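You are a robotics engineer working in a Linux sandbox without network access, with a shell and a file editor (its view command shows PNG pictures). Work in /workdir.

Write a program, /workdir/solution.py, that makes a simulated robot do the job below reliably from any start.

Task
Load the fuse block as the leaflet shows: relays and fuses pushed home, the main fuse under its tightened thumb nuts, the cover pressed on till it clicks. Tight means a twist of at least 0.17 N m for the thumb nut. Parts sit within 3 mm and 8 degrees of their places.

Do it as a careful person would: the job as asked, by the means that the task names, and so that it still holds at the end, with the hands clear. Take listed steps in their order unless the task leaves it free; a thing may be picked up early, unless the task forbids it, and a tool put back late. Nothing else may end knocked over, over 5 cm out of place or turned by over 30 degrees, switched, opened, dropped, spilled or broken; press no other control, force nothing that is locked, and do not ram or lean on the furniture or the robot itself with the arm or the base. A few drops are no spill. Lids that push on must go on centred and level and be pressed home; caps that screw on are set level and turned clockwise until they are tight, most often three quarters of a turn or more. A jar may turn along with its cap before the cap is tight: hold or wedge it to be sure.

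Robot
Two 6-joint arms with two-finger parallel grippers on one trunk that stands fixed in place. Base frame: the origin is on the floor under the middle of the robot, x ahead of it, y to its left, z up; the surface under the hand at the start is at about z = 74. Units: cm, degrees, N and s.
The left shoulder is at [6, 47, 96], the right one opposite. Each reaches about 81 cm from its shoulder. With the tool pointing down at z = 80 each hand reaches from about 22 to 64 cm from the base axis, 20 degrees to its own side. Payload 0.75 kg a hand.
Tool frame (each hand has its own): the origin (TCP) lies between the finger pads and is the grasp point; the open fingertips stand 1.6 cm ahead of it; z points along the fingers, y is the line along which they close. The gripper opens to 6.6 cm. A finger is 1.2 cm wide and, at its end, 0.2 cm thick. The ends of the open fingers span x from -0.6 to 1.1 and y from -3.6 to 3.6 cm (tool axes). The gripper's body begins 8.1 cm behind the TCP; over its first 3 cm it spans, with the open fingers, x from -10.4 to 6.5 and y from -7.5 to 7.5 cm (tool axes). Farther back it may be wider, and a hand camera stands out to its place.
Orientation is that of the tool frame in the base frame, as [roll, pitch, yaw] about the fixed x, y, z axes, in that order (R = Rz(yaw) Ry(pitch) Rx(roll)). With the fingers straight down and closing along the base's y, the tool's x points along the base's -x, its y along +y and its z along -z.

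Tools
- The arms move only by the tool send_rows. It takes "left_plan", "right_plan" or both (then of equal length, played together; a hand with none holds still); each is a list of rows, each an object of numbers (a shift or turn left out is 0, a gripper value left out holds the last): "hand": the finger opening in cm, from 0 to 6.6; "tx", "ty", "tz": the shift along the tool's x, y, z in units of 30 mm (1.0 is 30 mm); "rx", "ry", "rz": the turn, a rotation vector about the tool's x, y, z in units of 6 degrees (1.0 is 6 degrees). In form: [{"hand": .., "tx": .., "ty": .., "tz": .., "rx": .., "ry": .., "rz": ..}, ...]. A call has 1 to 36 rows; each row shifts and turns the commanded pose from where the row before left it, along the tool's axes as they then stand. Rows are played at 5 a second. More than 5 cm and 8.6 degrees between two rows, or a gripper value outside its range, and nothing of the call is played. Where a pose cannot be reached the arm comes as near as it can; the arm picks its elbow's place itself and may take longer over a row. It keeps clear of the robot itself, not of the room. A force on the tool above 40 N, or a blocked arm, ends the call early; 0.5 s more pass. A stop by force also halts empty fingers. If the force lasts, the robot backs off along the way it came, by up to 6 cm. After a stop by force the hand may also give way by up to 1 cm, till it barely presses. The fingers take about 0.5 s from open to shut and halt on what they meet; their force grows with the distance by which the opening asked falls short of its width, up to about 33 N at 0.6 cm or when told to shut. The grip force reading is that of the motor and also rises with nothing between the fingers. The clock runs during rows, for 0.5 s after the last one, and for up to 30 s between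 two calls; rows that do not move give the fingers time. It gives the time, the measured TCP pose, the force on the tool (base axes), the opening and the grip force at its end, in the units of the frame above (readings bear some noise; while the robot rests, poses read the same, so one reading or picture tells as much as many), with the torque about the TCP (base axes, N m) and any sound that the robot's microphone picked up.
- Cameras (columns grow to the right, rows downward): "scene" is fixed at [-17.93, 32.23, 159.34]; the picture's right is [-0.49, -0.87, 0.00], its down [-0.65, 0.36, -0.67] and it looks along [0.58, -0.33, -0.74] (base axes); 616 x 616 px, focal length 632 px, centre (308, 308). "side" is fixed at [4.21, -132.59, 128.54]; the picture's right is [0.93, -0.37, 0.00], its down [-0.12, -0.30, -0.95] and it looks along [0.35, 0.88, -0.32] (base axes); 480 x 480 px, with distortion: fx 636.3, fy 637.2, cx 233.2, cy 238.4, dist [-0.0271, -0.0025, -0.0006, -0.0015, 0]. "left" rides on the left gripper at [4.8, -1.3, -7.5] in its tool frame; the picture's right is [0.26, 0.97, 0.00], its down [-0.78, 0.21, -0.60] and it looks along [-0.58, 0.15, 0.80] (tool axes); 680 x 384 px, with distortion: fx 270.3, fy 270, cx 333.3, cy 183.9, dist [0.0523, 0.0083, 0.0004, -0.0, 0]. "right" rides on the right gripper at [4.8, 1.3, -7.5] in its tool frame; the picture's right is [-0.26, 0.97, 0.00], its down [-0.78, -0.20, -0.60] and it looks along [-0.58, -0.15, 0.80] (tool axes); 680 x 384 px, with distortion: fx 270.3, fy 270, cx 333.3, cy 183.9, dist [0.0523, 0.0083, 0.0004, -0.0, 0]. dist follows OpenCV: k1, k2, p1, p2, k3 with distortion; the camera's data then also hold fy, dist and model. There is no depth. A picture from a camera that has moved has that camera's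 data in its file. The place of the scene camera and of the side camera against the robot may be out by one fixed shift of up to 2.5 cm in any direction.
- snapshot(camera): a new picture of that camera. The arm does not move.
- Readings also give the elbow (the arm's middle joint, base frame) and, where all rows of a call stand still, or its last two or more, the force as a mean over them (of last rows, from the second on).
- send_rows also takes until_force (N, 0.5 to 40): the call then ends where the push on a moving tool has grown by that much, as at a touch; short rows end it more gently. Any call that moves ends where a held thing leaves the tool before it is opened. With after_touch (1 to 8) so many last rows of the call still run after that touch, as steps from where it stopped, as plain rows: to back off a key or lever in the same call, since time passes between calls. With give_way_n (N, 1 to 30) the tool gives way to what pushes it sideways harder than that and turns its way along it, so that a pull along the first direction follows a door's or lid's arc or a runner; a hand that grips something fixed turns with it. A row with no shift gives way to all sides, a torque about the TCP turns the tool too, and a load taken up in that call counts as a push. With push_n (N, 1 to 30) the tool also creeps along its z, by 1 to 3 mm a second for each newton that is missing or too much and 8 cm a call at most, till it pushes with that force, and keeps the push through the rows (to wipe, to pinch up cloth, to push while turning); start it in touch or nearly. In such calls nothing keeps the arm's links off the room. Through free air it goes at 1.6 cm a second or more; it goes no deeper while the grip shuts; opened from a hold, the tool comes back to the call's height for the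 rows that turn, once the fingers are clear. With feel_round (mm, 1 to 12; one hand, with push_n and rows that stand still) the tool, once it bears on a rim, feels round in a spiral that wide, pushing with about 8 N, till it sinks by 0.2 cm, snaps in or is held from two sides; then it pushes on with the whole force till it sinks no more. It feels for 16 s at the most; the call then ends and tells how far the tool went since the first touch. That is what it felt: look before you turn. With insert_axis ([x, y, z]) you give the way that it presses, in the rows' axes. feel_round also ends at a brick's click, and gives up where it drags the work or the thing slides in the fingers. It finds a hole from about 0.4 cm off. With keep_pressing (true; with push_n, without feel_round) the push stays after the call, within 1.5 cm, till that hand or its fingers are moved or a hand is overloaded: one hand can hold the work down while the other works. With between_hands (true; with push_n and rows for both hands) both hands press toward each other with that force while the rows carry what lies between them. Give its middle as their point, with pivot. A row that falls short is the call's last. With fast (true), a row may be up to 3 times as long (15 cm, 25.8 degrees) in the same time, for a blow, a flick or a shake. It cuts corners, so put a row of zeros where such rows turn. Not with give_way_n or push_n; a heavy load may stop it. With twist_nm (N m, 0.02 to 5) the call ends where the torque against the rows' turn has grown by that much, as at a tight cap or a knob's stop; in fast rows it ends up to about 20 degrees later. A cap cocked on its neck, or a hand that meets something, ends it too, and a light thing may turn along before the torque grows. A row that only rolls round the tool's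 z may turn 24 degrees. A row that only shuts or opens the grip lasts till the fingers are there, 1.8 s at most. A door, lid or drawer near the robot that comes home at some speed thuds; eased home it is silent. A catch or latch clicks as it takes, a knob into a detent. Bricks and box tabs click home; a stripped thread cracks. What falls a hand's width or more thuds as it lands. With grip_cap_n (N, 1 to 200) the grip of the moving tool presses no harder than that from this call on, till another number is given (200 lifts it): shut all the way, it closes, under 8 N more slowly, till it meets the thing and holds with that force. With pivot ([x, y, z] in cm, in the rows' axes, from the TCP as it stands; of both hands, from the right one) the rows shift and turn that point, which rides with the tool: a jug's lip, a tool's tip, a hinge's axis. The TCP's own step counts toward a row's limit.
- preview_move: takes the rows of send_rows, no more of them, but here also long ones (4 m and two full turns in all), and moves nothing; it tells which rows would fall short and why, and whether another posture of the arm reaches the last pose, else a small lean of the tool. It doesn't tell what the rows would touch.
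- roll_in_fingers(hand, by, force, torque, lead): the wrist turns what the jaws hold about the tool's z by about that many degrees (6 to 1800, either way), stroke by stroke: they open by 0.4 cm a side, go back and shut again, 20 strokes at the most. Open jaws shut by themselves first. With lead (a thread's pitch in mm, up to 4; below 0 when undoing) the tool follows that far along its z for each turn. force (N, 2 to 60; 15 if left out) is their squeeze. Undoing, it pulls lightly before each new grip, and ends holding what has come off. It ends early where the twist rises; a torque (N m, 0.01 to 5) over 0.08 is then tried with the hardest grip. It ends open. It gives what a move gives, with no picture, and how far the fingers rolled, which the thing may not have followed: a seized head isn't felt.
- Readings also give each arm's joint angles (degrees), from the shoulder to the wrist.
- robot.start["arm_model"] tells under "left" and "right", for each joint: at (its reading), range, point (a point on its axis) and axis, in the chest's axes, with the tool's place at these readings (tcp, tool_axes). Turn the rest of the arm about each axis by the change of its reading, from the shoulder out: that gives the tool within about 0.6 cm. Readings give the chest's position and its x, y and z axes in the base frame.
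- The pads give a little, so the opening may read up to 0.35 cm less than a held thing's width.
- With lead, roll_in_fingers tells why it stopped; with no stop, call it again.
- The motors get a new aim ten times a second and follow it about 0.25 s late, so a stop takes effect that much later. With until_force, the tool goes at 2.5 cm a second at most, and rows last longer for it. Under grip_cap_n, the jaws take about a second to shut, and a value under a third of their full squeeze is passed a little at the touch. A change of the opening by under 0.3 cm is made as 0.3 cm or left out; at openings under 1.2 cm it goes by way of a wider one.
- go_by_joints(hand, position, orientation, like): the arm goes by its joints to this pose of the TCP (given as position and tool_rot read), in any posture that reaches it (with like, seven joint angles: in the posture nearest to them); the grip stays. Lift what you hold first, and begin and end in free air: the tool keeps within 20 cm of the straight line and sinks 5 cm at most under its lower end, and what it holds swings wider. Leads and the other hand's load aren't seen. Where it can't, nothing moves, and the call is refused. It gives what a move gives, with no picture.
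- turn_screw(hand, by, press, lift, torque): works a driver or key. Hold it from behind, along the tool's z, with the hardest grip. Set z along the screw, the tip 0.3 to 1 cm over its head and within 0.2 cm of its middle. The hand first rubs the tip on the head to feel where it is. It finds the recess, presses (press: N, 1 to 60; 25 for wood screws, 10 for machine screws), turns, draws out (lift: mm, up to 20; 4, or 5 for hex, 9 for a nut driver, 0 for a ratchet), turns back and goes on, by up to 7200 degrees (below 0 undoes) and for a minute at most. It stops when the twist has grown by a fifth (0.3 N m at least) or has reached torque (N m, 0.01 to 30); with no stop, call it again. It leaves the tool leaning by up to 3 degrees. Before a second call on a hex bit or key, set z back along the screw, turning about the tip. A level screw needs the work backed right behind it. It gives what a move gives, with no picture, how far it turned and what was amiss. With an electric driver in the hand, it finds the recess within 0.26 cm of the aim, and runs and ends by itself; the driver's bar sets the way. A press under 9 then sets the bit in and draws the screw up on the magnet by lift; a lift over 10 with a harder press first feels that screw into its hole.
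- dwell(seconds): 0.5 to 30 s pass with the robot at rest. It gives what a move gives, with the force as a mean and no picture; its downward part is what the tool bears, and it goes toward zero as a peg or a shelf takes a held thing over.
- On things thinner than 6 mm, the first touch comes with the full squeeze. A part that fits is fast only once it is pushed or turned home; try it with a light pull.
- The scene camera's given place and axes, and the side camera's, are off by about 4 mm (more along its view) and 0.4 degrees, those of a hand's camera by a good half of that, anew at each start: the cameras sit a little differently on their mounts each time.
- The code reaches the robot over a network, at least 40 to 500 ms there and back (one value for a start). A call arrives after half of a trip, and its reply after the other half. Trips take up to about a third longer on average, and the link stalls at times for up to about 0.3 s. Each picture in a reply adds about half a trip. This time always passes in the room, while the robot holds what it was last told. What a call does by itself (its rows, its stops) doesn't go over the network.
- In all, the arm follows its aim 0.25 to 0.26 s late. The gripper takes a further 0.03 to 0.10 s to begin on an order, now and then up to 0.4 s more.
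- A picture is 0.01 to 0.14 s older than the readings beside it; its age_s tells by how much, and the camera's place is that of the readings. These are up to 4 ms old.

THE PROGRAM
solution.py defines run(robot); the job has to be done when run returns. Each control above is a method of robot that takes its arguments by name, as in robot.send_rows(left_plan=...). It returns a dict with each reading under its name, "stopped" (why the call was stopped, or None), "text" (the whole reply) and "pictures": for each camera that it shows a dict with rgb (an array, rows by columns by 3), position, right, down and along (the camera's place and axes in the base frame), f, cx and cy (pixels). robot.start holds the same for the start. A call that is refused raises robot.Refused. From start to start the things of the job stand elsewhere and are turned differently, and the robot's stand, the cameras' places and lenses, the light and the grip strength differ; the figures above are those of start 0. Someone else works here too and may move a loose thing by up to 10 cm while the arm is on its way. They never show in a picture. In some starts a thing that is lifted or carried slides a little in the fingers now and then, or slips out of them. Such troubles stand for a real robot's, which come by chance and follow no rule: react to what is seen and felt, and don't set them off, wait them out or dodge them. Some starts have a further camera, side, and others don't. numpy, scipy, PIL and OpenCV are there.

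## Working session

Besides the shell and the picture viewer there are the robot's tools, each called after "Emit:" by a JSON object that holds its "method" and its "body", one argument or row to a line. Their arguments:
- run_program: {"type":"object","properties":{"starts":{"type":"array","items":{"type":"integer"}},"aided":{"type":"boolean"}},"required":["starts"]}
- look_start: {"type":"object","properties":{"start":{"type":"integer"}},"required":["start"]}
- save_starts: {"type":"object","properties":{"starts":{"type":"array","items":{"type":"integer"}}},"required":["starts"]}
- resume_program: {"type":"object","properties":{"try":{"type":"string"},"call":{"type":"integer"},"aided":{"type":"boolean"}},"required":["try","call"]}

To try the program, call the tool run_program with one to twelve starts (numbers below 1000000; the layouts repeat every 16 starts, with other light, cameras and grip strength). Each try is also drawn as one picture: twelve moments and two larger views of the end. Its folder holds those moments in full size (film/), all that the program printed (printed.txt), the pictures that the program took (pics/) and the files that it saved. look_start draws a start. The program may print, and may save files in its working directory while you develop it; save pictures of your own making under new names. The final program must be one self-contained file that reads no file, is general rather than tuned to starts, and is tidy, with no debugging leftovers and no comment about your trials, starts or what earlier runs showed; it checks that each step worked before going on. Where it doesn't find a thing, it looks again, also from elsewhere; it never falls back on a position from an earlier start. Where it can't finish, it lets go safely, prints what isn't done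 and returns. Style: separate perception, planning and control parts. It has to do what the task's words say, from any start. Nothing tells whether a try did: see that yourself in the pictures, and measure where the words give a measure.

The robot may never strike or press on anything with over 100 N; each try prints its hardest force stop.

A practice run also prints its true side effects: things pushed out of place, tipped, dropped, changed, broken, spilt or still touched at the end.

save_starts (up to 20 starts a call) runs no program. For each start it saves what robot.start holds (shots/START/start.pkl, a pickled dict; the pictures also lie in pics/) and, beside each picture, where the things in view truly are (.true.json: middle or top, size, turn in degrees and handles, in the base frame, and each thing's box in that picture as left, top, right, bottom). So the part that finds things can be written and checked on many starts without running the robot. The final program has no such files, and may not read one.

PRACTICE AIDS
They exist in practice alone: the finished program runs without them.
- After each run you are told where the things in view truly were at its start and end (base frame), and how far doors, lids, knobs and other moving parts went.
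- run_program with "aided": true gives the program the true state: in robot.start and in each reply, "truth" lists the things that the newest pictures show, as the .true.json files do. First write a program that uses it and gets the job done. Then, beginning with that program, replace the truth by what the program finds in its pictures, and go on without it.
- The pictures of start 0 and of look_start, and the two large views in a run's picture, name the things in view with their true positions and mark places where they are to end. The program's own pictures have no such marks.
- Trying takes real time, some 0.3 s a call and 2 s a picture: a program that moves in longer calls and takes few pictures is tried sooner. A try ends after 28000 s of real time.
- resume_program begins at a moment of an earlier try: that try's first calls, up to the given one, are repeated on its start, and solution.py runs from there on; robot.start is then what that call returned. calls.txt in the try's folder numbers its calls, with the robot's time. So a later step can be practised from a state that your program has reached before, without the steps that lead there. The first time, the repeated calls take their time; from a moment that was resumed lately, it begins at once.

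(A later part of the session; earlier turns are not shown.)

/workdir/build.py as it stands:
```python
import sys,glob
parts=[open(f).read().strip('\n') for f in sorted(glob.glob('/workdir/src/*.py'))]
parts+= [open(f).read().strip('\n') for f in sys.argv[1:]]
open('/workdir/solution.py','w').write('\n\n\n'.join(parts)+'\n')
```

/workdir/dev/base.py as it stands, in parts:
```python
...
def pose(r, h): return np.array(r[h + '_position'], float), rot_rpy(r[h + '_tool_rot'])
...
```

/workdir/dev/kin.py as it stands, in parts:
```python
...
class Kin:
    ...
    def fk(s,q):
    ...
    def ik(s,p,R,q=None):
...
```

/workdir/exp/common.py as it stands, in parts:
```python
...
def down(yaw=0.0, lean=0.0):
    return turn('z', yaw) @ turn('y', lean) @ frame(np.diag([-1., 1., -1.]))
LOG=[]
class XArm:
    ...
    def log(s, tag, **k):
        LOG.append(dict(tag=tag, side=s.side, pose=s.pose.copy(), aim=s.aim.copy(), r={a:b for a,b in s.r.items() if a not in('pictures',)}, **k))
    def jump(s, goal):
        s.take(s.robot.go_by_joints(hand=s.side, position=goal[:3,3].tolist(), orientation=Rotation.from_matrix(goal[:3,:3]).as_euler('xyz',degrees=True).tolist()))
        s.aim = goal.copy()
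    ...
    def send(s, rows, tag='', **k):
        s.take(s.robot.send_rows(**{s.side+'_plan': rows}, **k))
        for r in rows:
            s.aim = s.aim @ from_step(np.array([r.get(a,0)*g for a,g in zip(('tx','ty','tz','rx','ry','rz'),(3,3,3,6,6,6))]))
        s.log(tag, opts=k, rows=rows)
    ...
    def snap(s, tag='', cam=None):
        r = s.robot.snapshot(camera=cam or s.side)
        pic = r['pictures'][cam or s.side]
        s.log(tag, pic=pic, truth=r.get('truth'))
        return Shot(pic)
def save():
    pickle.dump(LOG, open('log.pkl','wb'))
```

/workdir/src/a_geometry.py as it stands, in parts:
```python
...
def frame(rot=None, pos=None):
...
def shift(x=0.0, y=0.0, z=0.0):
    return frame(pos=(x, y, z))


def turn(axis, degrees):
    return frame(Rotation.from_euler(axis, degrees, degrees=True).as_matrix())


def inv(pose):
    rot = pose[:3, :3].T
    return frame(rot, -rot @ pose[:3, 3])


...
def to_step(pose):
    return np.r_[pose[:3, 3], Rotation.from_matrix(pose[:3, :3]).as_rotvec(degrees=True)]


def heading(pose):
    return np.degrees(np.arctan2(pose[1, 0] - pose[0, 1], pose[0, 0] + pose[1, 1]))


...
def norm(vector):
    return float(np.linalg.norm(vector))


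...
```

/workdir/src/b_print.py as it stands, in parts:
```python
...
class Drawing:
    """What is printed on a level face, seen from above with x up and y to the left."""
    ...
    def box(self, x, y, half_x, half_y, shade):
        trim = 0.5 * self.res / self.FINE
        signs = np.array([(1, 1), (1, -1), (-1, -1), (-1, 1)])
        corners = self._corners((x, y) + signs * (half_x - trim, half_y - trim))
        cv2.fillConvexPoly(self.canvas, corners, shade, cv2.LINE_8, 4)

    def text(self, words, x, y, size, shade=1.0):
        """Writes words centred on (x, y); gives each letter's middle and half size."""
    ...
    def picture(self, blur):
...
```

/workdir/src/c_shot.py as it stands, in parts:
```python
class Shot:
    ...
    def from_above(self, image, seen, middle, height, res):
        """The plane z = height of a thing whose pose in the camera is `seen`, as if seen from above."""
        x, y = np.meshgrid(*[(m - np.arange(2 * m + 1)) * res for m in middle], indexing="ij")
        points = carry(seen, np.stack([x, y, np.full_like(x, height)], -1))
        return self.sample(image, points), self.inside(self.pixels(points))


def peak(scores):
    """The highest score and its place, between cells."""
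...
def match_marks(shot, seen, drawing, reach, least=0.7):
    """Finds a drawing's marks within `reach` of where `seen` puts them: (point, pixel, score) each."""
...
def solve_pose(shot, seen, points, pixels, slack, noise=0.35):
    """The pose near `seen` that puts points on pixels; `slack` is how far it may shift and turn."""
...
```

```bash
cd /workdir; cat > dev/an.py <<'E'
import glob,sys,pickle
sys.path.insert(0,'/workdir/dev')
for f in sorted(glob.glob('/workdir/src/*.py')): exec(open(f).read())
from viz import sheet
np.set_printoptions(precision=2,suppress=True,linewidth=220,sign=' ',floatmode='fixed')
def load(run): return pickle.load(open(f'/workdir/runs/{run}/log.pkl','rb'))
def diff(a,b):
    return np.r_[a[:3,3]-b[:3,3], Rotation.from_matrix(a[:3,:3]@b[:3,:3].T).as_rotvec(degrees=True)]
E
cat > /tmp/a1.py <<'E'
exec(open('/workdir/dev/an.py').read())
L=load('007_start6')
for l in L[2:]:
    print(f"{l['tag']:9s}",l['r']['clock'],diff(l['pose'],l['aim']),np.array(l['r']['left_force']).round(0), l['r']['stopped'] or '')
E
python3 /tmp/a1.py
```

```text
arrive    10.3 [-0.17  0.50 -0.55  0.50  0.51 -0.02] [ 1.00  0.00  4.00] 
still     11.3 [-0.20  0.50 -0.69  0.60  0.59 -0.08] [-1.00  1.00  3.00] 
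still     12.3 [-0.20  0.50 -0.71  0.60  0.59 -0.08] [-1.00  1.00  3.00] 
still     13.4 [-0.21  0.50 -0.74  0.60  0.68 -0.03] [-2.00  1.00  4.00] 
still     14.4 [-0.21  0.50 -0.76  0.60  0.68 -0.03] [-1.00  3.00  4.00] 
tiny      15.4 [-0.21  0.51 -0.78  0.60  0.68 -0.03] [-1.00  2.00  4.00] 
tiny      16.4 [-0.22  0.51 -0.80  0.70  0.68 -0.03] [-2.00  2.00  2.00] 
tiny      17.4 [-0.23  0.50 -0.81  0.70  0.68 -0.03] [-2.00  3.00  2.00] 
tiny      18.4 [-0.24  0.50 -0.83  0.70  0.76 -0.09] [-1.00  2.00  2.00] 
tiny      19.5 [-0.24  0.50 -0.84  0.70  0.76 -0.09] [-2.00  3.00  3.00] 
tiny      20.5 [-0.24  0.50 -0.86  0.70  0.76 -0.09] [-2.00  2.00  2.00] 
tiny      21.5 [-0.24  0.50 -0.88  0.70  0.76 -0.09] [-2.00  1.00  3.00] 
tiny      22.5 [-0.24  0.50 -0.89  0.70  0.76  0.01] [-2.00  3.00  2.00] 
tiny      23.5 [-0.24  0.50 -0.91  0.70  0.76  0.01] [-2.00  2.00  2.00] 
tiny      24.5 [-0.25  0.50 -0.92  0.70  0.76  0.01] [-3.00  1.00  2.00] 
tiny10    27.3 [-0.26  0.51 -0.94  0.70  0.85 -0.04] [-2.00  2.00  3.00] 
tiny10    30.1 [-0.26  0.51 -0.97  0.70  0.85 -0.04] [-3.00  1.00  2.00] 
tiny10    33.0 [-0.27  0.51 -1.02  0.80  0.85 -0.04] [-2.00  2.00  2.00] 
tiny10    35.8 [-0.28  0.51 -1.05  0.80  0.85 -0.04] [-1.00  2.00  2.00] 
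tiny10    38.6 [-0.28  0.50 -1.10  0.80  0.93 -0.09] [-2.00  2.00  1.00] 
tiny10    41.4 [-0.29  0.50 -1.12  0.80  0.93  0.01] [-2.00  1.00  2.00] 
tiny10    44.2 [-0.29  0.50 -1.14  0.80  0.93  0.01] [-1.00  1.00  1.00] 
tiny10    47.0 [-0.30  0.50 -1.14  0.80  0.93  0.01] [-1.00  1.00  3.00] 
tiny10    49.8 [-0.30  0.50 -1.16  0.80  0.93  0.01] [-2.00  0.00  2.00] 
tiny10    52.6 [-0.30  0.50 -1.17  0.80  0.93  0.01] [-2.00  1.00  0.00] 
0.2mm     53.6 [-0.30  0.48 -1.18  0.80  0.93  0.01] [-2.00  2.00  2.00] 
0.2mm     54.7 [-0.31  0.50 -1.19  0.80  0.93  0.01] [-2.00  1.00  1.00] 
0.2mm     55.7 [-0.30  0.47 -1.18  0.80  0.93  0.01] [-9.00  9.00  0.00] 
0.2mm     56.7 [-0.18  0.42 -0.99  0.70  0.85  0.06] [-11.00  10.00   0.00] 
0.2mm     57.7 [-0.18  0.40 -0.99  0.70  0.85 -0.04] [-3.00  3.00  0.00] 
0.2mm     58.7 [-0.19  0.41 -1.00  0.70  0.85 -0.04] [-4.00  4.00  2.00] 
0.2mm     59.8 [-0.19  0.40 -0.99  0.70  0.85  0.06] [-11.00   9.00   0.00] 
0.2mm     60.8 [-0.19  0.41 -0.99  0.70  0.85  0.06] [-9.00  9.00  2.00] 
0.2mm     61.8 [-0.18  0.38 -0.99  0.70  0.85  0.06] [-10.00   8.00   1.00] 
0.2mm     62.8 [-0.18  0.39 -0.99  0.70  0.85  0.06] [-8.00  8.00  1.00] 
1mm       63.8 [-0.18  0.28 -0.99  0.70  0.85  0.06] [-8.00  8.00  2.00] 
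1mm       64.8 [-0.18  0.37 -0.99  0.70  0.85 -0.04] [-7.00  6.00  2.00] 
1mm       65.8 [-0.19  0.27 -1.00  0.70  0.85 -0.04] [ 5.00 -4.00  2.00] 
1mm       66.8 [-0.19  0.37 -1.02  0.70  0.85 -0.04] [-2.00  3.00  1.00] 
1mm       67.8 [-0.20  0.27 -1.03  0.80  0.85 -0.04] [-2.00  2.00  2.00] 
1mm       68.9 [-0.20  0.37 -1.04  0.80  0.85 -0.04] [-2.00  2.00  1.00] 
1mm       69.9 [-0.22  0.27 -1.06  0.80  0.85 -0.04] [-2.00  3.00  1.00] 
1mm       70.9 [-0.22  0.37 -1.07  0.80  0.85 -0.04] [-2.00  2.00  1.00] 
1mm       71.9 [-0.23  0.27 -1.08  0.80  0.85 -0.04] [ 2.00 -2.00  2.00] 
1mm       72.9 [-0.23  0.37 -1.09  0.80  0.85 -0.04] [-4.00  4.00  1.00] 
1mm-uf    73.9 [-0.23  0.27 -1.09  0.80  0.85 -0.04] [-4.00  4.00  1.00] 
1mm-uf    75.0 [-0.23  0.37 -1.10  0.80  0.85 -0.04] [-4.00  3.00  1.00] 
1mm-uf    76.0 [-0.23  0.26 -1.10  0.80  0.85 -0.04] [-3.00  4.00  0.00] 
1mm-uf    77.0 [-0.22  0.35 -1.08  0.80  0.93 -0.09] [-10.00   8.00  -1.00] 
1mm-uf    78.0 [-0.23  0.25 -1.08  0.80  0.93 -0.09] [ 3.00 -4.00  2.00] 
1mm-uf    79.0 [-0.23  0.35 -1.09  0.80  0.93 -0.09] [-4.00  3.00  1.00] 
1mm-uf    80.0 [-0.23  0.25 -1.10  0.80  0.93 -0.09] [-3.00  3.00  1.00] 
1mm-uf    81.0 [-0.23  0.35 -1.10  0.80  0.93 -0.09] [-2.00  3.00  1.00] 
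1mm-uf    82.0 [-0.23  0.25 -1.11  0.80  0.93 -0.09] [-3.00  2.00  1.00] 
1mm-uf    83.1 [-0.25  0.33 -1.11  0.80  0.93 -0.09] [-2.00  3.00  1.00] 
1mm-gw    84.1 [-0.26  0.23 -1.12  0.80  0.93 -0.09] [ 4.00 -4.00  2.00] 
1mm-gw    85.1 [-0.26  0.34 -1.13  0.80  0.93 -0.09] [-1.00  2.00  1.00] 
1mm-gw    86.1 [-0.28  0.25 -1.16  0.90  0.93 -0.19] [ 6.00 -5.00  3.00] 
1mm-gw    87.1 [-0.25  0.35 -1.17  0.90  0.93 -0.09] [ 0.00  1.00  2.00] 
1mm-gw    88.1 [-0.25  0.25 -1.18  0.90  0.93 -0.09] [ 0.00  0.00  2.00] 
1mm-gw    89.1 [-0.25  0.35 -1.19  0.90  0.93 -0.09] [ 0.00 -0.00  1.00] 
1mm-gw    90.2 [-0.25  0.25 -1.20  0.90  0.93 -0.09] [-1.00  1.00  2.00] 
1mm-gw    91.2 [-0.26  0.35 -1.21  0.90  0.93 -0.09] [-1.00  0.00  2.00] 
1mm-gw    92.2 [-0.26  0.25 -1.22  0.90  0.93 -0.09] [ 0.00  0.00  1.00] 
1mm-gw    93.2 [-0.26  0.35 -1.22  0.90  0.93 -0.09] [-0.00  1.00  1.00] 
3cm       94.2 [-0.40  0.47 -2.69  1.78  2.05 -0.08] [ 2.00 -1.00 -6.00] 
3cm       95.2 [-0.14  0.32 -0.32  0.50  0.50 -0.32] [ 2.00 -1.00  6.00] 
3cm       96.3 [-0.38  0.52 -2.59  1.78  2.05 -0.08] [ 4.00 -4.00 -6.00] 
3cm       97.3 [-0.05  0.30 -0.41  0.50  0.51 -0.02] [ 1.00 -1.00  5.00] 
3cm       98.3 [-0.36  0.49 -2.93  1.87  2.14  0.07] [ 3.00 -1.00 -7.00] 
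3cm       99.3 [-0.16  0.18 -0.64  0.50  0.51  0.08] [ 1.00 -0.00  4.00] 
3cm       100.4 [-0.50  0.31 -2.80  1.87  2.06  0.13] [ 1.00 -2.00 -7.00] 
3cm       101.4 [-0.13 -0.08 -0.63  0.50  0.51  0.08] [ 1.00 -1.00  4.00] 
3cm       102.4 [-0.59  0.30 -2.87  1.88  2.14 -0.13] [ 2.00 -2.00 -6.00] 
3cm       103.4 [-0.15 -0.10 -0.52  0.50  0.50 -0.32] [ 1.00 -1.00  4.00] 
3cm       104.4 [-0.50  0.16 -2.97  1.88  2.14 -0.23] [ 1.00 -3.00 -8.00] 
3cm       105.5 [-0.21  0.04 -0.89  0.60  0.59 -0.38] [ 2.00 -2.00  4.00] 
3cm-slow  110.3 [-0.47  0.43 -2.66  1.68  1.88 -0.17] [ 7.00 -6.00 -6.00] 
3cm-slow  115.3 [-0.23  0.23 -0.74  0.60  0.59 -0.28] [ 2.00 -0.00  4.00] 
3cm-slow  120.3 [-0.49  0.48 -2.83  1.78  2.05 -0.28] [ 3.00 -2.00 -8.00] 
3cm-slow  125.3 [-0.24  0.26 -0.53  0.50  0.51 -0.22] [ 1.00 -1.00  4.00] 
3cm-slow  130.3 [-0.48  0.48 -2.91  1.88  2.14 -0.13] [ 1.00 -3.00 -8.00] 
3cm-slow  135.3 [-0.19  0.25 -0.55  0.50  0.51 -0.22] [ 1.00 -2.00  5.00] 
3cm-slow  140.4 [-0.46  0.49 -2.83  1.88  2.14 -0.13] [ 2.00 -2.00 -7.00] 
3cm-slow  145.4 [-0.15  0.26 -0.64  0.60  0.59 -0.08] [ 1.00  0.00  4.00] 
3cm-slow  150.4 [-0.50  0.48 -2.79  1.88  2.05 -0.17] [ 1.00 -2.00 -7.00] 
3cm-slow  155.4 [-0.22  0.26 -0.57  0.50  0.51 -0.22] [ 1.00 -1.00  4.00] 
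3cm-slow  160.4 [-0.52  0.55 -2.78  1.88  2.05 -0.07] [ 2.00 -2.00 -8.00] 
3cm-slow  165.4 [-0.16  0.25 -0.59  0.50  0.51 -0.12] [ 1.00 -1.00  4.00] 
hand      166.7 [-0.14  0.30 -0.73  0.80  0.42 -0.17] [-1.00  2.00  3.00] 
hand      167.9 [-0.17  0.31 -0.80  0.70  0.51 -0.12] [ 3.00 -2.00  3.00] 
hand      169.1 [-0.20  0.24 -0.76  0.50  0.59 -0.18] [ 1.00 -2.00  3.00] 
hand      170.3 [-0.18  0.33 -0.87  0.80  0.42 -0.17] [-3.00  3.00  1.00] 
hand      171.5 [-0.22  0.29 -0.86  0.70  0.59 -0.18] [-1.00  1.00  3.00] 
hand      172.7 [-0.23  0.29 -0.89  0.70  0.59 -0.28] [ 1.00 -0.00  3.00] 
dwell     178.3 [-0.24  0.34 -1.00  0.80  0.68 -0.23] [ 2.00 -1.00  2.00] 
dwell     183.9 [-0.27  0.35 -1.07  0.80  0.68 -0.23] [ 1.00 -0.00  3.00] 
dwell     189.5 [-0.28  0.35 -1.14  0.90  0.76 -0.18] [-1.00  0.00  1.00] 
dwell     195.1 [-0.29  0.35 -1.19  0.90  0.76 -0.18] [-1.00  0.00  1.00] 
```

```bash
cd /workdir; cat > /tmp/a1.py <<'E'
exec(open('/workdir/dev/an.py').read())
from kin import Kin
for s in (6,0):
    L=load(f'007_start{s}')
    st=pickle.load(open(f'shots/{s}/start.pkl','rb')); k=Kin(st['arm_model']['left'])
    X=[];Y=[]
    for l in L[2:]:
        q=np.array(l['r']['left_joint angles'])[k.keep]
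        qr,_=k.ik(l['pose'][:3,3],l['pose'][:3,:3],q); qc,_=k.ik(l['aim'][:3,3],l['aim'][:3,:3],q)
        J=k.fk(qr)[2].copy(); J[:3]/=100
        W=np.r_[l['r'].get('left_mean force',l['r']['left_force']),l['r']['left_moment']]
        tau=-J.T@np.r_[l['r']['left_force'],l['r']['left_moment']]
        X.append(qc-qr);Y.append(tau)
        if l['tag'] in('3cm','3cm-slow','hand','arrive','dwell'): print(f"{l['tag']:9s}",qr,qc-qr,tau)
    X=np.array(X);Y=np.array(Y)
    print([ (np.polyfit(np.radians(X[:,j]),Y[:,j],1).round(1),np.corrcoef(X[:,j],Y[:,j])[0,1].round(2)) for j in range(6)])
E
python3 /tmp/a1.py
```

```text
arrive    [  42.54   43.03   67.60   31.22   50.79  116.55] [ 0.27  0.18 -1.27 -0.22  0.18  0.55] [ 0.48  2.37  1.42 -0.08  0.05  0.10]
3cm       [  42.69   43.18   65.13   29.63   54.49  119.37] [ 0.12 -2.05 -0.94 -0.25  0.13  0.39] [ 0.70 -3.09 -1.24  0.40  0.50 -0.02]
3cm       [  42.62   43.24   66.73   31.01   51.46  116.76] [ 0.19 -0.03 -0.40 -0.01 -0.48  0.34] [ 0.06  3.16  2.13 -0.37  0.25  0.02]
3cm       [  42.64   43.06   65.14   29.61   54.60  119.38] [ 0.17 -1.93 -0.95 -0.23  0.02  0.38] [ 0.71 -2.50 -0.04  0.19  1.22 -0.07]
3cm       [  42.61   43.40   66.63   30.94   51.27  117.03] [ 0.20 -0.18 -0.30  0.05 -0.30  0.07] [-0.09  2.71  1.84 -0.27  0.22  0.07]
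3cm       [  42.67   43.41   65.13   29.62   54.33  119.44] [ 0.14 -2.28 -0.94 -0.24  0.29  0.32] [ 0.95 -3.72 -1.47  0.49  0.57 -0.04]
3cm       [  42.80   43.55   66.81   30.99   50.85  117.10] [ 0.01 -0.34 -0.48  0.00  0.12 -0.01] [-0.11  2.29  1.38 -0.23 -0.02  0.05]
3cm       [  42.94   43.30   65.07   29.43   54.27  119.85] [-0.13 -2.17 -0.88 -0.05  0.35 -0.09] [-0.15 -3.51 -1.40  0.24  0.44 -0.04]
3cm       [  42.98   43.97   66.00   30.77   51.10  117.55] [-0.18 -0.75  0.33  0.22 -0.12 -0.46] [ 0.11  2.60  1.73 -0.26  0.19  0.06]
3cm       [  42.96   43.34   65.14   29.58   54.34  119.57] [-0.15 -2.21 -0.95 -0.19  0.28  0.19] [ 0.34 -3.37 -1.30  0.33  0.52 -0.05]
3cm       [  42.96   44.00   65.71   30.80   51.52  117.28] [-0.15 -0.79  0.62  0.20 -0.54 -0.18] [-0.39  2.48  1.67 -0.31  0.13  0.10]
3cm       [  42.99   43.81   64.48   29.52   54.55  119.62] [-0.19 -2.68 -0.29 -0.14  0.07  0.14] [-0.19 -3.97 -1.60  0.27  0.45 -0.04]
3cm       [  42.89   44.07   66.29   31.03   51.13  116.82] [-0.08 -0.86  0.04 -0.04 -0.15  0.28] [-0.14  2.45  1.86 -0.30  0.31  0.07]
3cm-slow  [  42.78   43.02   65.40   29.69   54.23  119.19] [ 0.03 -1.89 -1.21 -0.31  0.40  0.57] [ 1.24 -2.45  0.74  0.16  1.85 -0.07]
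3cm-slow  [  42.77   43.62   66.85   31.08   51.05  116.73] [ 0.04 -0.40 -0.52 -0.09 -0.08  0.37] [ 0.65  2.55  1.77 -0.14  0.29  0.05]
3cm-slow  [  42.72   43.18   65.40   29.78   54.33  119.03] [ 0.08 -2.05 -1.21 -0.39  0.29  0.72] [ 0.79 -3.95 -1.43  0.48  0.67 -0.04]
3cm-slow  [  42.75   43.31   67.03   31.09   51.03  116.76] [ 0.05 -0.10 -0.70 -0.10 -0.05  0.34] [ 0.02  2.43  1.56 -0.20  0.11  0.09]
3cm-slow  [  42.74   43.28   65.34   29.69   54.33  119.26] [ 0.07 -2.15 -1.15 -0.30  0.29  0.50] [-0.22 -4.03 -1.65  0.28  0.44 -0.05]
3cm-slow  [  42.73   43.42   66.87   31.08   51.09  116.76] [ 0.08 -0.21 -0.54 -0.08 -0.11  0.33] [-0.22  2.74  1.93 -0.34  0.24  0.08]
3cm-slow  [  42.72   43.24   65.26   29.65   54.45  119.31] [ 0.09 -2.11 -1.06 -0.26  0.17  0.44] [ 0.44 -3.55 -1.42  0.39  0.51 -0.03]
3cm-slow  [  42.71   43.56   66.75   30.97   51.11  116.98] [ 0.09 -0.35 -0.42  0.02 -0.14  0.12] [ 0.30  2.03  1.10 -0.09 -0.06  0.05]
3cm-slow  [  42.77   43.14   65.37   29.60   54.38  119.29] [ 0.04 -2.01 -1.18 -0.22  0.24  0.47] [ 0.08 -3.84 -1.63  0.38  0.40 -0.03]
3cm-slow  [  42.74   43.37   67.00   31.11   51.01  116.72] [ 0.07 -0.16 -0.67 -0.11 -0.04  0.37] [-0.08  2.44  1.67 -0.30  0.16  0.03]
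3cm-slow  [  42.74   42.96   65.68   29.63   54.23  119.28] [ 0.07 -1.83 -1.48 -0.25  0.39  0.47] [ 0.25 -3.95 -1.62  0.38  0.47 -0.02]
3cm-slow  [  42.72   43.47   66.86   31.06   51.01  116.83] [ 0.09 -0.25 -0.53 -0.07 -0.04  0.26] [-0.09  2.35  1.68 -0.25  0.20  0.06]
hand      [  42.75   43.59   66.79   30.71   51.04  116.97] [ 0.06 -0.38 -0.46  0.29 -0.07  0.12] [ 0.06  1.33  0.36  0.01 -0.23  0.02]
hand      [  42.72   43.59   66.99   30.93   50.89  116.82] [ 0.08 -0.37 -0.66  0.06  0.09  0.27] [ 0.38  1.74  1.62 -0.37  0.43 -0.05]
hand      [  42.73   43.61   66.94   31.21   50.90  116.66] [ 0.08 -0.39 -0.61 -0.22  0.07  0.44] [-0.00  2.03  1.60 -0.22  0.47  0.05]
hand      [  42.75   43.60   67.06   30.82   50.80  116.80] [ 0.06 -0.39 -0.73  0.17  0.17  0.30] [-0.06  0.50 -0.58 -0.01 -0.49 -0.04]
hand      [  42.75   43.64   67.01   31.02   50.90  116.76] [ 0.06 -0.43 -0.68 -0.02  0.08  0.33] [-0.20  2.00  0.84 -0.09 -0.02  0.08]
hand      [  42.74   43.68   67.00   31.06   50.93  116.63] [ 0.06 -0.46 -0.67 -0.07  0.05  0.46] [ 0.05  1.36  0.84 -0.23 -0.04 -0.04]
dwell     [  42.72   43.73   67.08   31.04   50.90  116.66] [ 0.08 -0.52 -0.75 -0.04  0.07  0.43] [ 0.14  0.90  0.91 -0.18  0.22 -0.02]
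dwell     [  42.74   43.73   67.23   31.10   50.77  116.58] [ 0.07 -0.51 -0.90 -0.10  0.20  0.52] [ 0.29  1.89  1.30 -0.22  0.22 -0.01]
dwell     [  42.76   43.82   67.17   31.01   50.83  116.72] [ 0.05 -0.61 -0.84 -0.02  0.15  0.37] [-0.30  0.61  0.17 -0.12 -0.20 -0.01]
dwell     [  42.76   43.85   67.22   31.04   50.76  116.68] [ 0.04 -0.63 -0.89 -0.05  0.22  0.42] [-0.44  0.62  0.07 -0.12 -0.28 -0.00]
[(array([-59.00,   0.00]), np.float64(-0.22)), (array([ 137.40,    2.00]), np.float64(0.84)), (array([ 62.60,   0.80]), np.float64(0.31)), (array([-39.40,  -0.10]), np.float64(-0.44)), (array([-23.10,  -0.20]), np.float64(-0.09)), (array([-1.30,  0.00]), np.float64(-0.1))]
arrive    [  42.93   43.84   66.28   30.57   51.01  117.23] [-0.12 -0.64  0.07  0.43 -0.04 -0.14] [-0.09  3.19  2.56 -0.36  0.58  0.14]
3cm       [  42.90   43.04   65.44   29.25   54.31  119.72] [-0.10 -1.92 -1.23  0.13  0.31  0.03] [-0.21 -3.73 -1.73  0.26  0.27 -0.03]
3cm       [  42.92   43.12   66.91   30.53   51.09  117.30] [-0.12  0.08 -0.56  0.46 -0.12 -0.20] [ 0.24  2.54  2.03 -0.23  0.43  0.05]
3cm       [  42.95   42.65   66.10   29.34   54.04  119.77] [-0.14 -1.53 -1.89  0.04  0.58 -0.01] [-0.78 -4.02 -2.14  0.20 -0.01 -0.05]
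3cm       [  42.95   43.29   66.83   30.53   50.95  117.36] [-0.14 -0.09 -0.49  0.46  0.02 -0.27] [ 0.23  3.18  2.58 -0.32  0.61  0.08]
3cm       [  42.95   43.26   65.25   29.22   54.21  119.86] [-0.15 -2.14 -1.04  0.16  0.41 -0.10] [-0.22 -3.77 -1.76  0.24  0.29 -0.06]
3cm       [  42.98   43.41   66.45   30.38   51.11  117.67] [-0.17 -0.21 -0.10  0.61 -0.14 -0.57] [ 0.58  3.04  2.53 -0.22  0.69  0.09]
3cm       [  42.98   43.18   64.97   29.09   54.51  120.10] [-0.17 -2.06 -0.76  0.29  0.11 -0.34] [ 0.21 -4.70 -2.60  0.54 -0.01 -0.02]
3cm       [  42.97   43.74   65.91   30.35   51.39  117.77] [-0.17 -0.53  0.44  0.64 -0.42 -0.68] [ 0.34  1.96  1.33 -0.09  0.15  0.05]
3cm       [  43.00   43.40   64.56   29.02   54.67  120.23] [-0.19 -2.28 -0.35  0.37 -0.05 -0.47] [ 0.50 -4.57 -2.42  0.54  0.11 -0.08]
3cm       [  42.94   43.55   65.97   30.38   51.62  117.43] [-0.13 -0.35  0.38  0.61 -0.65 -0.34] [ 0.10  2.60  2.22 -0.28  0.57  0.08]
3cm       [  42.78   43.60   63.92   29.12   55.24  119.90] [ 0.02 -2.48  0.29  0.27 -0.62 -0.15] [-0.19 -4.03 -2.45  0.42 -0.19 -0.02]
3cm       [  42.81   43.46   66.79   30.54   51.22  117.28] [-0.01 -0.25 -0.44  0.45 -0.25 -0.19] [ 0.84  1.88  2.52 -0.14  1.13  0.07]
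3cm-slow  [  42.91   43.21   65.26   29.28   54.35  119.79] [-0.10 -2.09 -1.05  0.10  0.27 -0.04] [-0.03 -4.01 -2.15  0.34  0.08 -0.07]
3cm-slow  [  42.90   43.26   66.73   30.52   51.12  117.29] [-0.10 -0.06 -0.39  0.47 -0.15 -0.20] [ 0.70  2.46  2.03 -0.14  0.52  0.04]
3cm-slow  [  42.89   43.05   65.53   29.43   54.22  119.47] [-0.08 -1.93 -1.32 -0.04  0.40  0.28] [ 0.52 -4.39 -1.71  0.43  0.60 -0.07]
3cm-slow  [  42.89   43.33   67.01   30.65   51.01  117.15] [-0.08 -0.13 -0.66  0.35 -0.04 -0.06] [-0.71  1.96  0.46 -0.18 -0.67  0.08]
3cm-slow  [  42.90   43.18   65.14   29.20   54.44  119.81] [-0.10 -2.06 -0.93  0.18  0.18 -0.06] [ 0.28 -3.86 -2.13  0.46  0.04 -0.02]
3cm-slow  [  42.90   43.33   66.70   30.54   51.10  117.27] [-0.10 -0.12 -0.35  0.46 -0.13 -0.18] [ 0.56  2.56  1.84 -0.10  0.33  0.09]
3cm-slow  [  42.89   43.33   64.92   29.28   54.46  119.78] [-0.09 -2.21 -0.71  0.10  0.16 -0.02] [-0.32 -4.16 -2.44  0.33 -0.13 -0.06]
3cm-slow  [  42.92   43.41   66.45   30.46   51.24  117.41] [-0.12 -0.21 -0.10  0.53 -0.27 -0.31] [ 0.05  2.96  2.14 -0.22  0.34  0.14]
3cm-slow  [  42.92   42.97   65.66   29.39   54.29  119.51] [-0.12 -1.85 -1.45 -0.01  0.33  0.25] [ 0.29 -4.35 -2.19  0.51  0.20 -0.00]
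3cm-slow  [  42.95   43.13   67.23   30.63   50.74  117.21] [-0.15  0.07 -0.88  0.37  0.23 -0.12] [-0.14  2.47  2.10 -0.28  0.46  0.09]
3cm-slow  [  42.93   43.03   65.54   29.31   54.26  119.76] [-0.13 -1.91 -1.33  0.08  0.36 -0.01] [ 0.01 -3.85 -2.07  0.37  0.08 -0.06]
3cm-slow  [  42.91   43.45   66.47   30.49   51.19  117.35] [-0.10 -0.25 -0.12  0.50 -0.22 -0.26] [ 0.43  2.69  2.13 -0.19  0.47  0.08]
hand      [  42.90   43.64   66.49   30.70   51.19  117.13] [-0.09 -0.44 -0.14  0.30 -0.22 -0.04] [ 0.49  0.98  0.21  0.20 -0.10  0.08]
hand      [  42.94   43.62   66.76   30.76   50.90  117.28] [-0.13 -0.42 -0.41  0.24  0.06 -0.19] [-0.08  1.15  0.49 -0.11 -0.00  0.03]
hand      [  42.91   43.64   66.93   31.02   50.80  116.83] [-0.10 -0.44 -0.59 -0.03  0.17  0.26] [-0.12  1.38  0.68 -0.10 -0.11  0.04]
hand      [  42.91   43.69   66.89   31.05   50.84  116.73] [-0.10 -0.49 -0.54 -0.06  0.13  0.36] [-0.10  0.82  0.44  0.04 -0.03  0.09]
hand      [  42.92   43.72   66.89   30.98   50.67  116.86] [-0.11 -0.52 -0.54  0.02  0.30  0.23] [ 0.30  1.91  2.38 -0.24  0.94  0.10]
hand      [  42.88   43.69   66.98   31.07   51.18  116.92] [-0.07 -0.49 -0.63 -0.08 -0.21  0.18] [-1.49 -0.70 -3.96  0.28 -2.73 -0.02]
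dwell     [  42.88   43.77   66.78   31.00   51.23  116.92] [-0.07 -0.57 -0.43 -0.00 -0.26  0.17] [-1.01 -0.11 -2.55  0.16 -1.90  0.00]
dwell     [  42.90   43.84   66.64   30.96   51.28  116.99] [-0.10 -0.64 -0.30  0.03 -0.31  0.10] [-1.07 -0.18 -1.75  0.07 -1.28  0.03]
dwell     [  42.87   43.96   66.47   31.00   51.43  116.96] [-0.06 -0.76 -0.12 -0.01 -0.46  0.13] [-0.47  0.24 -1.31  0.09 -1.07  0.01]
dwell     [  42.86   44.00   66.45   31.02   51.42  116.94] [-0.06 -0.80 -0.10 -0.02 -0.45  0.15] [-0.99 -0.21 -1.29 -0.03 -0.95 -0.01]
[(array([-157.30,   -0.30]), np.float64(-0.22)), (array([ 193.80,    3.50]), np.float64(0.89)), (array([ 116.20,    1.10]), np.float64(0.49)), (array([-38.60,   0.20]), np.float64(-0.49)), (array([ 34.60,   0.10]), np.float64(0.19)), (array([-1.20,  0.00]), np.float64(-0.07))]
```

```bash
cd /workdir; cat > exp/percept0.py <<'E'
def block_drawing():
    d = Drawing((7.8, 10.6), 0.0, 0.04)
    def socket(x, y, half, slots, label, below):
        d.box(x, y, half[0] + 0.022, half[1] + 0.022, 1.0)
        d.box(x, y, half[0] - 0.022, half[1] - 0.022, 0.3)
        for dx, dy, hx, hy in slots:
            d.box(x + dx, y + dy, hx + 0.035, hy + 0.035, 1.0)
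            d.box(x + dx, y + dy, hx - 0.04, hy - 0.04, 0.0)
            d.marks.append((x + dx, y + dy, hx + 0.2, hy + 0.2))
        d.marks += d.text(label, x - below, y + 0.015, 1.02)
    L = [(0.81, 0, .138, .412), (0, .84, .412, .138), (0, -.84, .412, .138), (-.83, 0, .412, .138)]
    S = [(0, .7, .412, .138), (0, 0, .412, .138), (.45, -.745, .138, .345), (-.45, -.745, .138, .345)]
    F = [(0, .82, .138, .5), (0, -.82, .138, .5)]
    for k in range(3): socket(5.41, 8.31 - 4.61 * k, (1.5, 1.5), L, f'K{k+1}', 2.045)
    for k in range(4): socket(1.0, 8.6 - 3.4 * k, (.868, 1.25), S, f'K{k+4}', 1.425)
    for x, row in ((-2.8, '30 60 20 40'), (-6.0, '20 50 30 60')):
        for k, t in enumerate(row.split()): socket(x, 8.6 - 3.4 * k, (.54, 1.555), F, t + ' A', 1.097)
    return d
def bandpass(im, res):
    g = cv2.GaussianBlur(im, (0, 0), 0.08 / res) - cv2.GaussianBlur(im, (0, 0), 0.3 / res)
    return g / np.sqrt(cv2.GaussianBlur(g * g, (0, 0), 0.6 / res) + (0.3 * g.std()) ** 2)
def search(shot, seen, d, reach=4.0, yaws=range(-9, 10, 3), lifts=(0,)):
    res = 0.1
    mid = np.floor(d.middle * d.res / res).astype(int)
    r, c = np.meshgrid(*[d.middle[i] + (np.arange(2 * mid[i] + 1) - mid[i]) * res / d.res for i in (0, 1)], indexing='ij')
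    T = bandpass(cv2.remap(d.picture(0.05), c.astype(np.float32), r.astype(np.float32), cv2.INTER_LINEAR), res)
    pad = int(reach / res); best = (-9, None)
    for yaw in yaws:
      for lift in lifts:
        s = seen @ shift(z=lift) @ turn('z', yaw)
        v, ok = shot.from_above(cv2.GaussianBlur(shot.grey,(0,0),0.6), s, mid + pad, d.height, res)
        sc = cv2.matchTemplate(bandpass(v, res) * ok, T, cv2.TM_CCORR) / (T * T).sum()
        p, at = peak(sc)
        if p > best[0]: best = (p, s @ shift(*((pad - at) * res)))
    return best
def track(shot, seen, d, reaches=(0.5, 0.25, 0.12), slack=np.array([1, 1, 1, 5, 5, 5.])):
    for reach in reaches:
        f = match_marks(shot, seen, d, reach, 0.6 if reach > 0.2 else 0.72)
        if len(f) < 4: return None, 0, 0, None
        P, U, S = map(np.array, zip(*f))
        seen, spread, err = solve_pose(shot, seen, P, U, slack)
    return seen, (err < 1).sum(), np.median(err), spread
ROWS=[['W','K','K','b','b'],['50','60','60','n','n'],['20','20','30','30','40']]
TOP={'W':78.3,'K':78.3,'b':78.4,'n':78.4}
def part_drawing(k):
    dark=k in('W','20','40')
    d=Drawing((1.8,1.8),0,0.03,0.8 if dark else 0.3); sh=0. if dark else 1.
    if k in 'WK':
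        d.text('12V',0.42,0,0.66,sh); d.text('70A' if k=='W' else '40A',-0.42,0,0.66,sh); d.marks=[(0,0,0.85,0.8)]
    elif k in 'bn':
        d.text('12V 20A' if k=='b' else '12V 30A',0,0,0.5,sh); d.marks=[(0,0,0.35,1.0)]
    else:
        d.text(k,0,0,0.87,sh); d.marks=[(0,0,0.38,0.62)]
    return d
DR={k:part_drawing(k) for r in ROWS for k in r}
PARTS=[(k,np.array([x,11-5.5*j,TOP.get(k,77.95)-74])) for x,r in zip((5.465,-0.335,-5.135),ROWS) for j,k in enumerate(r)]
BLOCK=block_drawing()
def track_tray(sh,seen,parts,steps=((1.5,0.55),(0.6,0.5),(0.3,0.6),(0.2,0.6)),slack=np.array([1,1,1,3,3,3.])):
    for reach,least in steps:
        F=[(k,p,m) for k,p in parts for m in match_marks(sh,seen@shift(*p),DR[k],reach,least)]
        if len(F)<2: return None,0,0
        seen,spread,err=solve_pose(sh,seen,np.array([p+m[0] for k,p,m in F]),np.array([m[1] for k,p,m in F]),slack,noise=0.35 if reach<1 else 2)
    return seen,(err<1).sum(),np.median(err)
TR={0:(41.613,29.033,0.52),1:(47.2,31.46,-7.17),2:(49.167,30.76,32.24),3:(34.453,25.473,1.56),4:(49.54,27.22,-9.14),5:(54.307,30.9,-8.3),6:(42.173,27.98,-21.05),7:(54.147,27.18,17.18),8:(35.6,27.74,8.72),9:(39.133,26.293,6.62),10:(42.547,27.72,4.03),11:(46.487,25.887,3.44),12:(43.12,31.047,23.83),13:(40.9,29.133,27.03),14:(38.707,28.367,5.14),15:(49.74,29.713,9.48)}
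def true_tray(robot):
    c=np.array([t['centre'][:2] for t in (robot.start['truth']['things'] if isinstance(robot.start['truth'],dict) else robot.start['truth']) if t['name']!='main fuse']).mean(0)
    x,y,a=min(TR.values(),key=lambda t:norm(np.array(t[:2])-c))
    return shift(x,y,74)@turn('z',a)
def correct(arm, goal):
    d = frame(goal[:3,:3] @ arm.pose[:3,:3].T @ arm.aim[:3,:3], arm.aim[:3,3] + goal[:3,3] - arm.pose[:3,3])
    return d
E
cat > exp/e2.py <<'E'
def run(robot):
    try: go(robot)
    finally: save()
def go(robot):
    L, R = XArm(robot,'left'), XArm(robot,'right')
    R.jump(shift(28,-42,102) @ down()); L.jump(shift(28,42,102) @ down())
    T = true_tray(robot); B = shift(47.8,-4,78.1)
    parts=list(PARTS)
    def look_tray(tag):
        nonlocal T
        sh=L.snap(tag); seen,n,e=track_tray(sh,inv(sh.pose)@T,parts)
        print(tag,n,round(e,2))
        if seen is not None and n>=2: T=sh.pose@seen
        LOG[-1]['T']=T
    def look_block(tag,wide=False):
        nonlocal B
        sh=L.snap(tag); seen=inv(sh.pose)@B
        if wide: _,seen=search(sh,seen,BLOCK,reach=2.5,yaws=(-4,0,4),lifts=(-.7,0,.7))
        seen,n,e,_=track(sh,seen,BLOCK)
        print(tag,n,round(e,2))
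        if seen is not None and n>=5: B=sh.pose@seen
        LOG[-1]['B']=B
    L.go(shift(46,2,92) @ down(90,30)); look_block('survey',True)
    L.go(shift(*T[:2,3],92)@turn('z',heading(T))@down(90,30)); look_tray('survey')
    for idx,sock,h,w,tall in ((1,(5.41,8.31),-0.2,2.8,2.5),(3,(1.0,8.6),-0.2,1.6,2.6),(12,(-2.8,8.6),0.1,0.9,2.2)):
        k,p=PARTS[idx]; G=shift(0,0.4,h)@down(90,30)
        L.go(shift(z=9)@T@shift(*p)@G,hand=w+1.6); L.go(shift(z=5)@T@shift(*p)@G,step=1); look_tray('above')
        L.go(correct(L,shift(z=2.3)@T@shift(*p)@G),step=0.3); look_tray('near')
        L.go(correct(L,shift(z=0.1)@T@shift(*p)@G),step=0.3); look_tray('at')
        L.send([{'hand':0},{},{},{}],'close'); look_tray('closed')
        G=inv(T@shift(*p))@L.pose; print('grip',to_step(G@inv(down(90,30))).round(2),L.gap)
        parts=[q for q in parts if q[1] is not p]
        L.go(shift(z=7)@L.aim,'lift',step=0.5); L.snap('lifted')
        S=shift(*sock,tall)
        L.go(shift(z=6)@L.aim); L.go(shift(z=9)@B@S@G); L.go(shift(z=5)@B@S@G,step=1); look_block('over')
        L.go(correct(L,shift(z=3)@B@S@G),step=0.3); look_block('over2')
        L.go(correct(L,shift(z=1.6)@B@S@G),step=0.2); look_block('over3')
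        print('err',to_step(inv(B@S)@L.pose@inv(G)).round(2))
        L.go(correct(L,shift(z=1.0)@B@S@G),step=0.2); look_block('touch')
        for i in range(7):
            print('err',to_step(inv(B@S)@L.pose@inv(G)).round(2),L.force.round(0),L.r['stopped'],[l for l in L.r['text'].split('\n') if 'sound' in l])
            L.go(shift(z=-0.8)@L.aim,'push',step=0.2); look_block('pushed')
        L.go(shift(z=3.5)@L.aim,'relax',step=0.5); look_block('relaxed')
        L.send([{'hand':w+1.2},{},{}],'open'); L.snap('opened')
        L.go(shift(z=9)@L.aim,'up',step=1); L.snap('left')
        L.go(shift(z=5)@L.aim)
E
python3 build.py exp/common.py exp/percept0.py exp/e2.py
```

```text
(no output)
```

Emit:
{"method": "run_program", "body": {
  "starts": [0],
  "aided": true
}}

```text
start 0: the program ran to its end; ended at 199 s after 132 calls; force stops 2, the hardest at 40 N; side effects: none; picture: runs/008_start0/film.png
truly, at the start (base frame, cm): main fuse middle [53.6, -22.5, 74.7], turned -109.0 degrees; large relay middle [47.0, 34.6, 76.5], turned 91.0 degrees; large relay middle [47.0, 40.1, 76.5], turned 91.0 degrees; large relay middle [47.1, 29.1, 76.5], turned 91.0 degrees; small relay middle [47.1, 23.6, 76.5], turned 91.0 degrees; small relay middle [41.4, 18.0, 76.5], turned 91.0 degrees; small relay middle [41.3, 23.5, 76.5], turned 91.0 degrees; small relay middle [47.2, 18.1, 76.5], turned 91.0 degrees; maxi fuse middle [36.5, 29.0, 76.2], turned 91.0 degrees; maxi fuse middle [41.2, 34.5, 76.2], turned 91.0 degrees; maxi fuse middle [36.4, 40.0, 76.2], turned 91.0 degrees; maxi fuse middle [36.6, 18.0, 76.2], turned 91.0 degrees; maxi fuse middle [36.4, 34.5, 76.2], turned 91.0 degrees; maxi fuse middle [41.2, 40.0, 76.2], turned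 91.0 degrees; maxi fuse middle [36.5, 23.5, 76.2], turned 91.0 degrees; maxi fuse middle [41.3, 29.0, 76.2], turned 91.0 degrees
truly, at the end (base frame, cm): main fuse middle [53.6, -22.5, 74.7], turned -109.0 degrees; large relay middle [53.9, 3.9, 80.3], turned 90.0 degrees; large relay middle [47.1, 40.1, 76.5], turned 91.0 degrees; large relay middle [47.3, 29.1, 76.5], turned 91.0 degrees; small relay middle [49.4, 2.6, 79.6], turned 86.0 degrees; small relay middle [41.8, 18.0, 76.5], turned 91.0 degrees; small relay middle [41.6, 23.5, 76.5], turned 91.0 degrees; small relay middle [47.5, 18.1, 76.5], turned 91.0 degrees; maxi fuse middle [45.6, 2.8, 78.9], turned 96.0 degrees; maxi fuse middle [41.4, 34.5, 76.2], turned 91.0 degrees; maxi fuse middle [36.5, 39.9, 76.2], turned 91.0 degrees; maxi fuse middle [36.9, 17.9, 76.2], turned 91.0 degrees; maxi fuse middle [36.6, 34.4, 76.2], turned 91.0 degrees; maxi fuse middle [41.3, 40.0, 76.2], turned 91.0 degrees; maxi fuse middle [36.8, 23.4, 76.2], turned 91.0 degrees; maxi fuse middle [41.5, 29.0, 76.2], turned 91.0 degrees
ver2 47 0.2
over3 43 0.21
err [ 0.06  0.07  1.61 -0.16 -0.16  0.03]
touch 43 0.2
err [ 0.07  0.03  1.37 -0.48 -0.33  0.05] [ 7. -3.  6.] None []
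pushed 46 0.24
err [ 0.22 -0.06  1.36 -1.05 -0.54  0.32] [ 3. -0. 12.] None []
pushed 46 0.22
err [ 0.39 -0.23  1.29 -1.54 -0.87  0.66] [ 2.  1. 16.] None []
pushed 45 0.24
err [ 0.42 -0.45  1.16 -2.05 -1.08  0.85] [ 1.  1. 19.] None []
pushed 47 0.24
err [ 0.62 -0.56  1.11 -2.54 -1.35  1.11] [-3.  4. 23.] None []
pushed 46 0.25
err [ 0.7  -0.65  1.15 -2.99 -2.13  0.81] [-9.  9. 30.] None []
pushed 46 0.23
err [ 0.95 -0.84  1.12 -3.68 -2.4   1.17] [ 1. -0. -0.] stopped in row 5 (left hand): the force on the tool passed its limit at 40 N (the readings are from after the stop); the commanded pose is now the measured one []
pushed 46 0.24
relaxed 47 0.22
above 7 0.12
near 5 0.26
at 4 0.03
closed 3 0.0
grip [ 0.03  0.1   0.05  0.18 -0.24 -0.83] 1.46
over 56 0.12
over2 39 0.18
over3 37 0.2
err [ 0.4   0.03  1.78  0.07 -0.08  0.25]
touch 35 0.2
err [ 0.14  0.05  1.04  0.02 -0.23  0.34] [ 4. -3.  3.] None []
pushed 34 0.21
err [ 0.23 -0.15  0.99 -0.6  -0.41  0.46] [-12.  10.  12.] None []
pushed 36 0.19
err [ 0.46 -0.25  0.98 -1.18 -0.54  0.68] [-7.  8. 18.] None []
pushed 39 0.2
err [ 0.79 -0.54  0.96 -1.89 -1.19  0.89] [-12.  11.  20.] None []
pushed 40 0.2
err [ 0.85 -0.65  0.95 -2.21 -1.44  1.06] [-7. 10. 26.] None []
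pushed 40 0.19
err [ 1.07 -0.93  0.91 -2.78 -1.7   1.14] [-18.  16.  31.] None []
pushed 39 0.19
err [ 1.06 -1.61  0.7  -3.41 -2.33  1.11] [-15.  12.  31.] None []
pushed 39 0.23
relaxed 35 0.24
above 6 0.04
near 2 0.0
at 2 0.0
closed 2 0.01
grip [-0.13  0.26  0.21  0.43 -0.15 -0.52] 0.78
over 46 0.13
over2 27 0.23
over3 25 0.26
err [ 0.36 -0.    1.8   0.19  0.07  0.52]
touch 22 0.24
err [ 0.27  0.01  1.19 -0.09 -0.23  0.04] [ 3. -2.  4.] None []
pushed 23 0.29
err [ 0.35 -0.1   1.09 -0.58 -0.4   0.05] [-6.  5. 12.] None []
pushed 24 0.24
err [ 0.56 -0.34  1.06 -1.29 -0.71  0.3 ] [-10.  10.  19.] None []
pushed 27 0.24
err [ 0.84 -0.68  1.06 -1.93 -1.29  0.45] [-8.  9. 22.] None []
pushed 28 0.24
err [ 1.02 -0.92  1.02 -2.51 -1.72  0.65] [-12.  14.  28.] None []
pushed 31 0.17
err [ 1.27 -1.24  1.01 -3.19 -2.29  0.65] [-12.  13.  32.] None []
pushed 30 0.16
err [ 1.36 -1.37  0.98 -3.36 -2.33  0.64] [ 4. -4. -0.] stopped in row 3 (left hand): the force on the tool passed its limit at 40 N (the readings are from after the stop); the commanded pose is now the measured one []
pushed 31 0.19
relaxed 33 0.17
```

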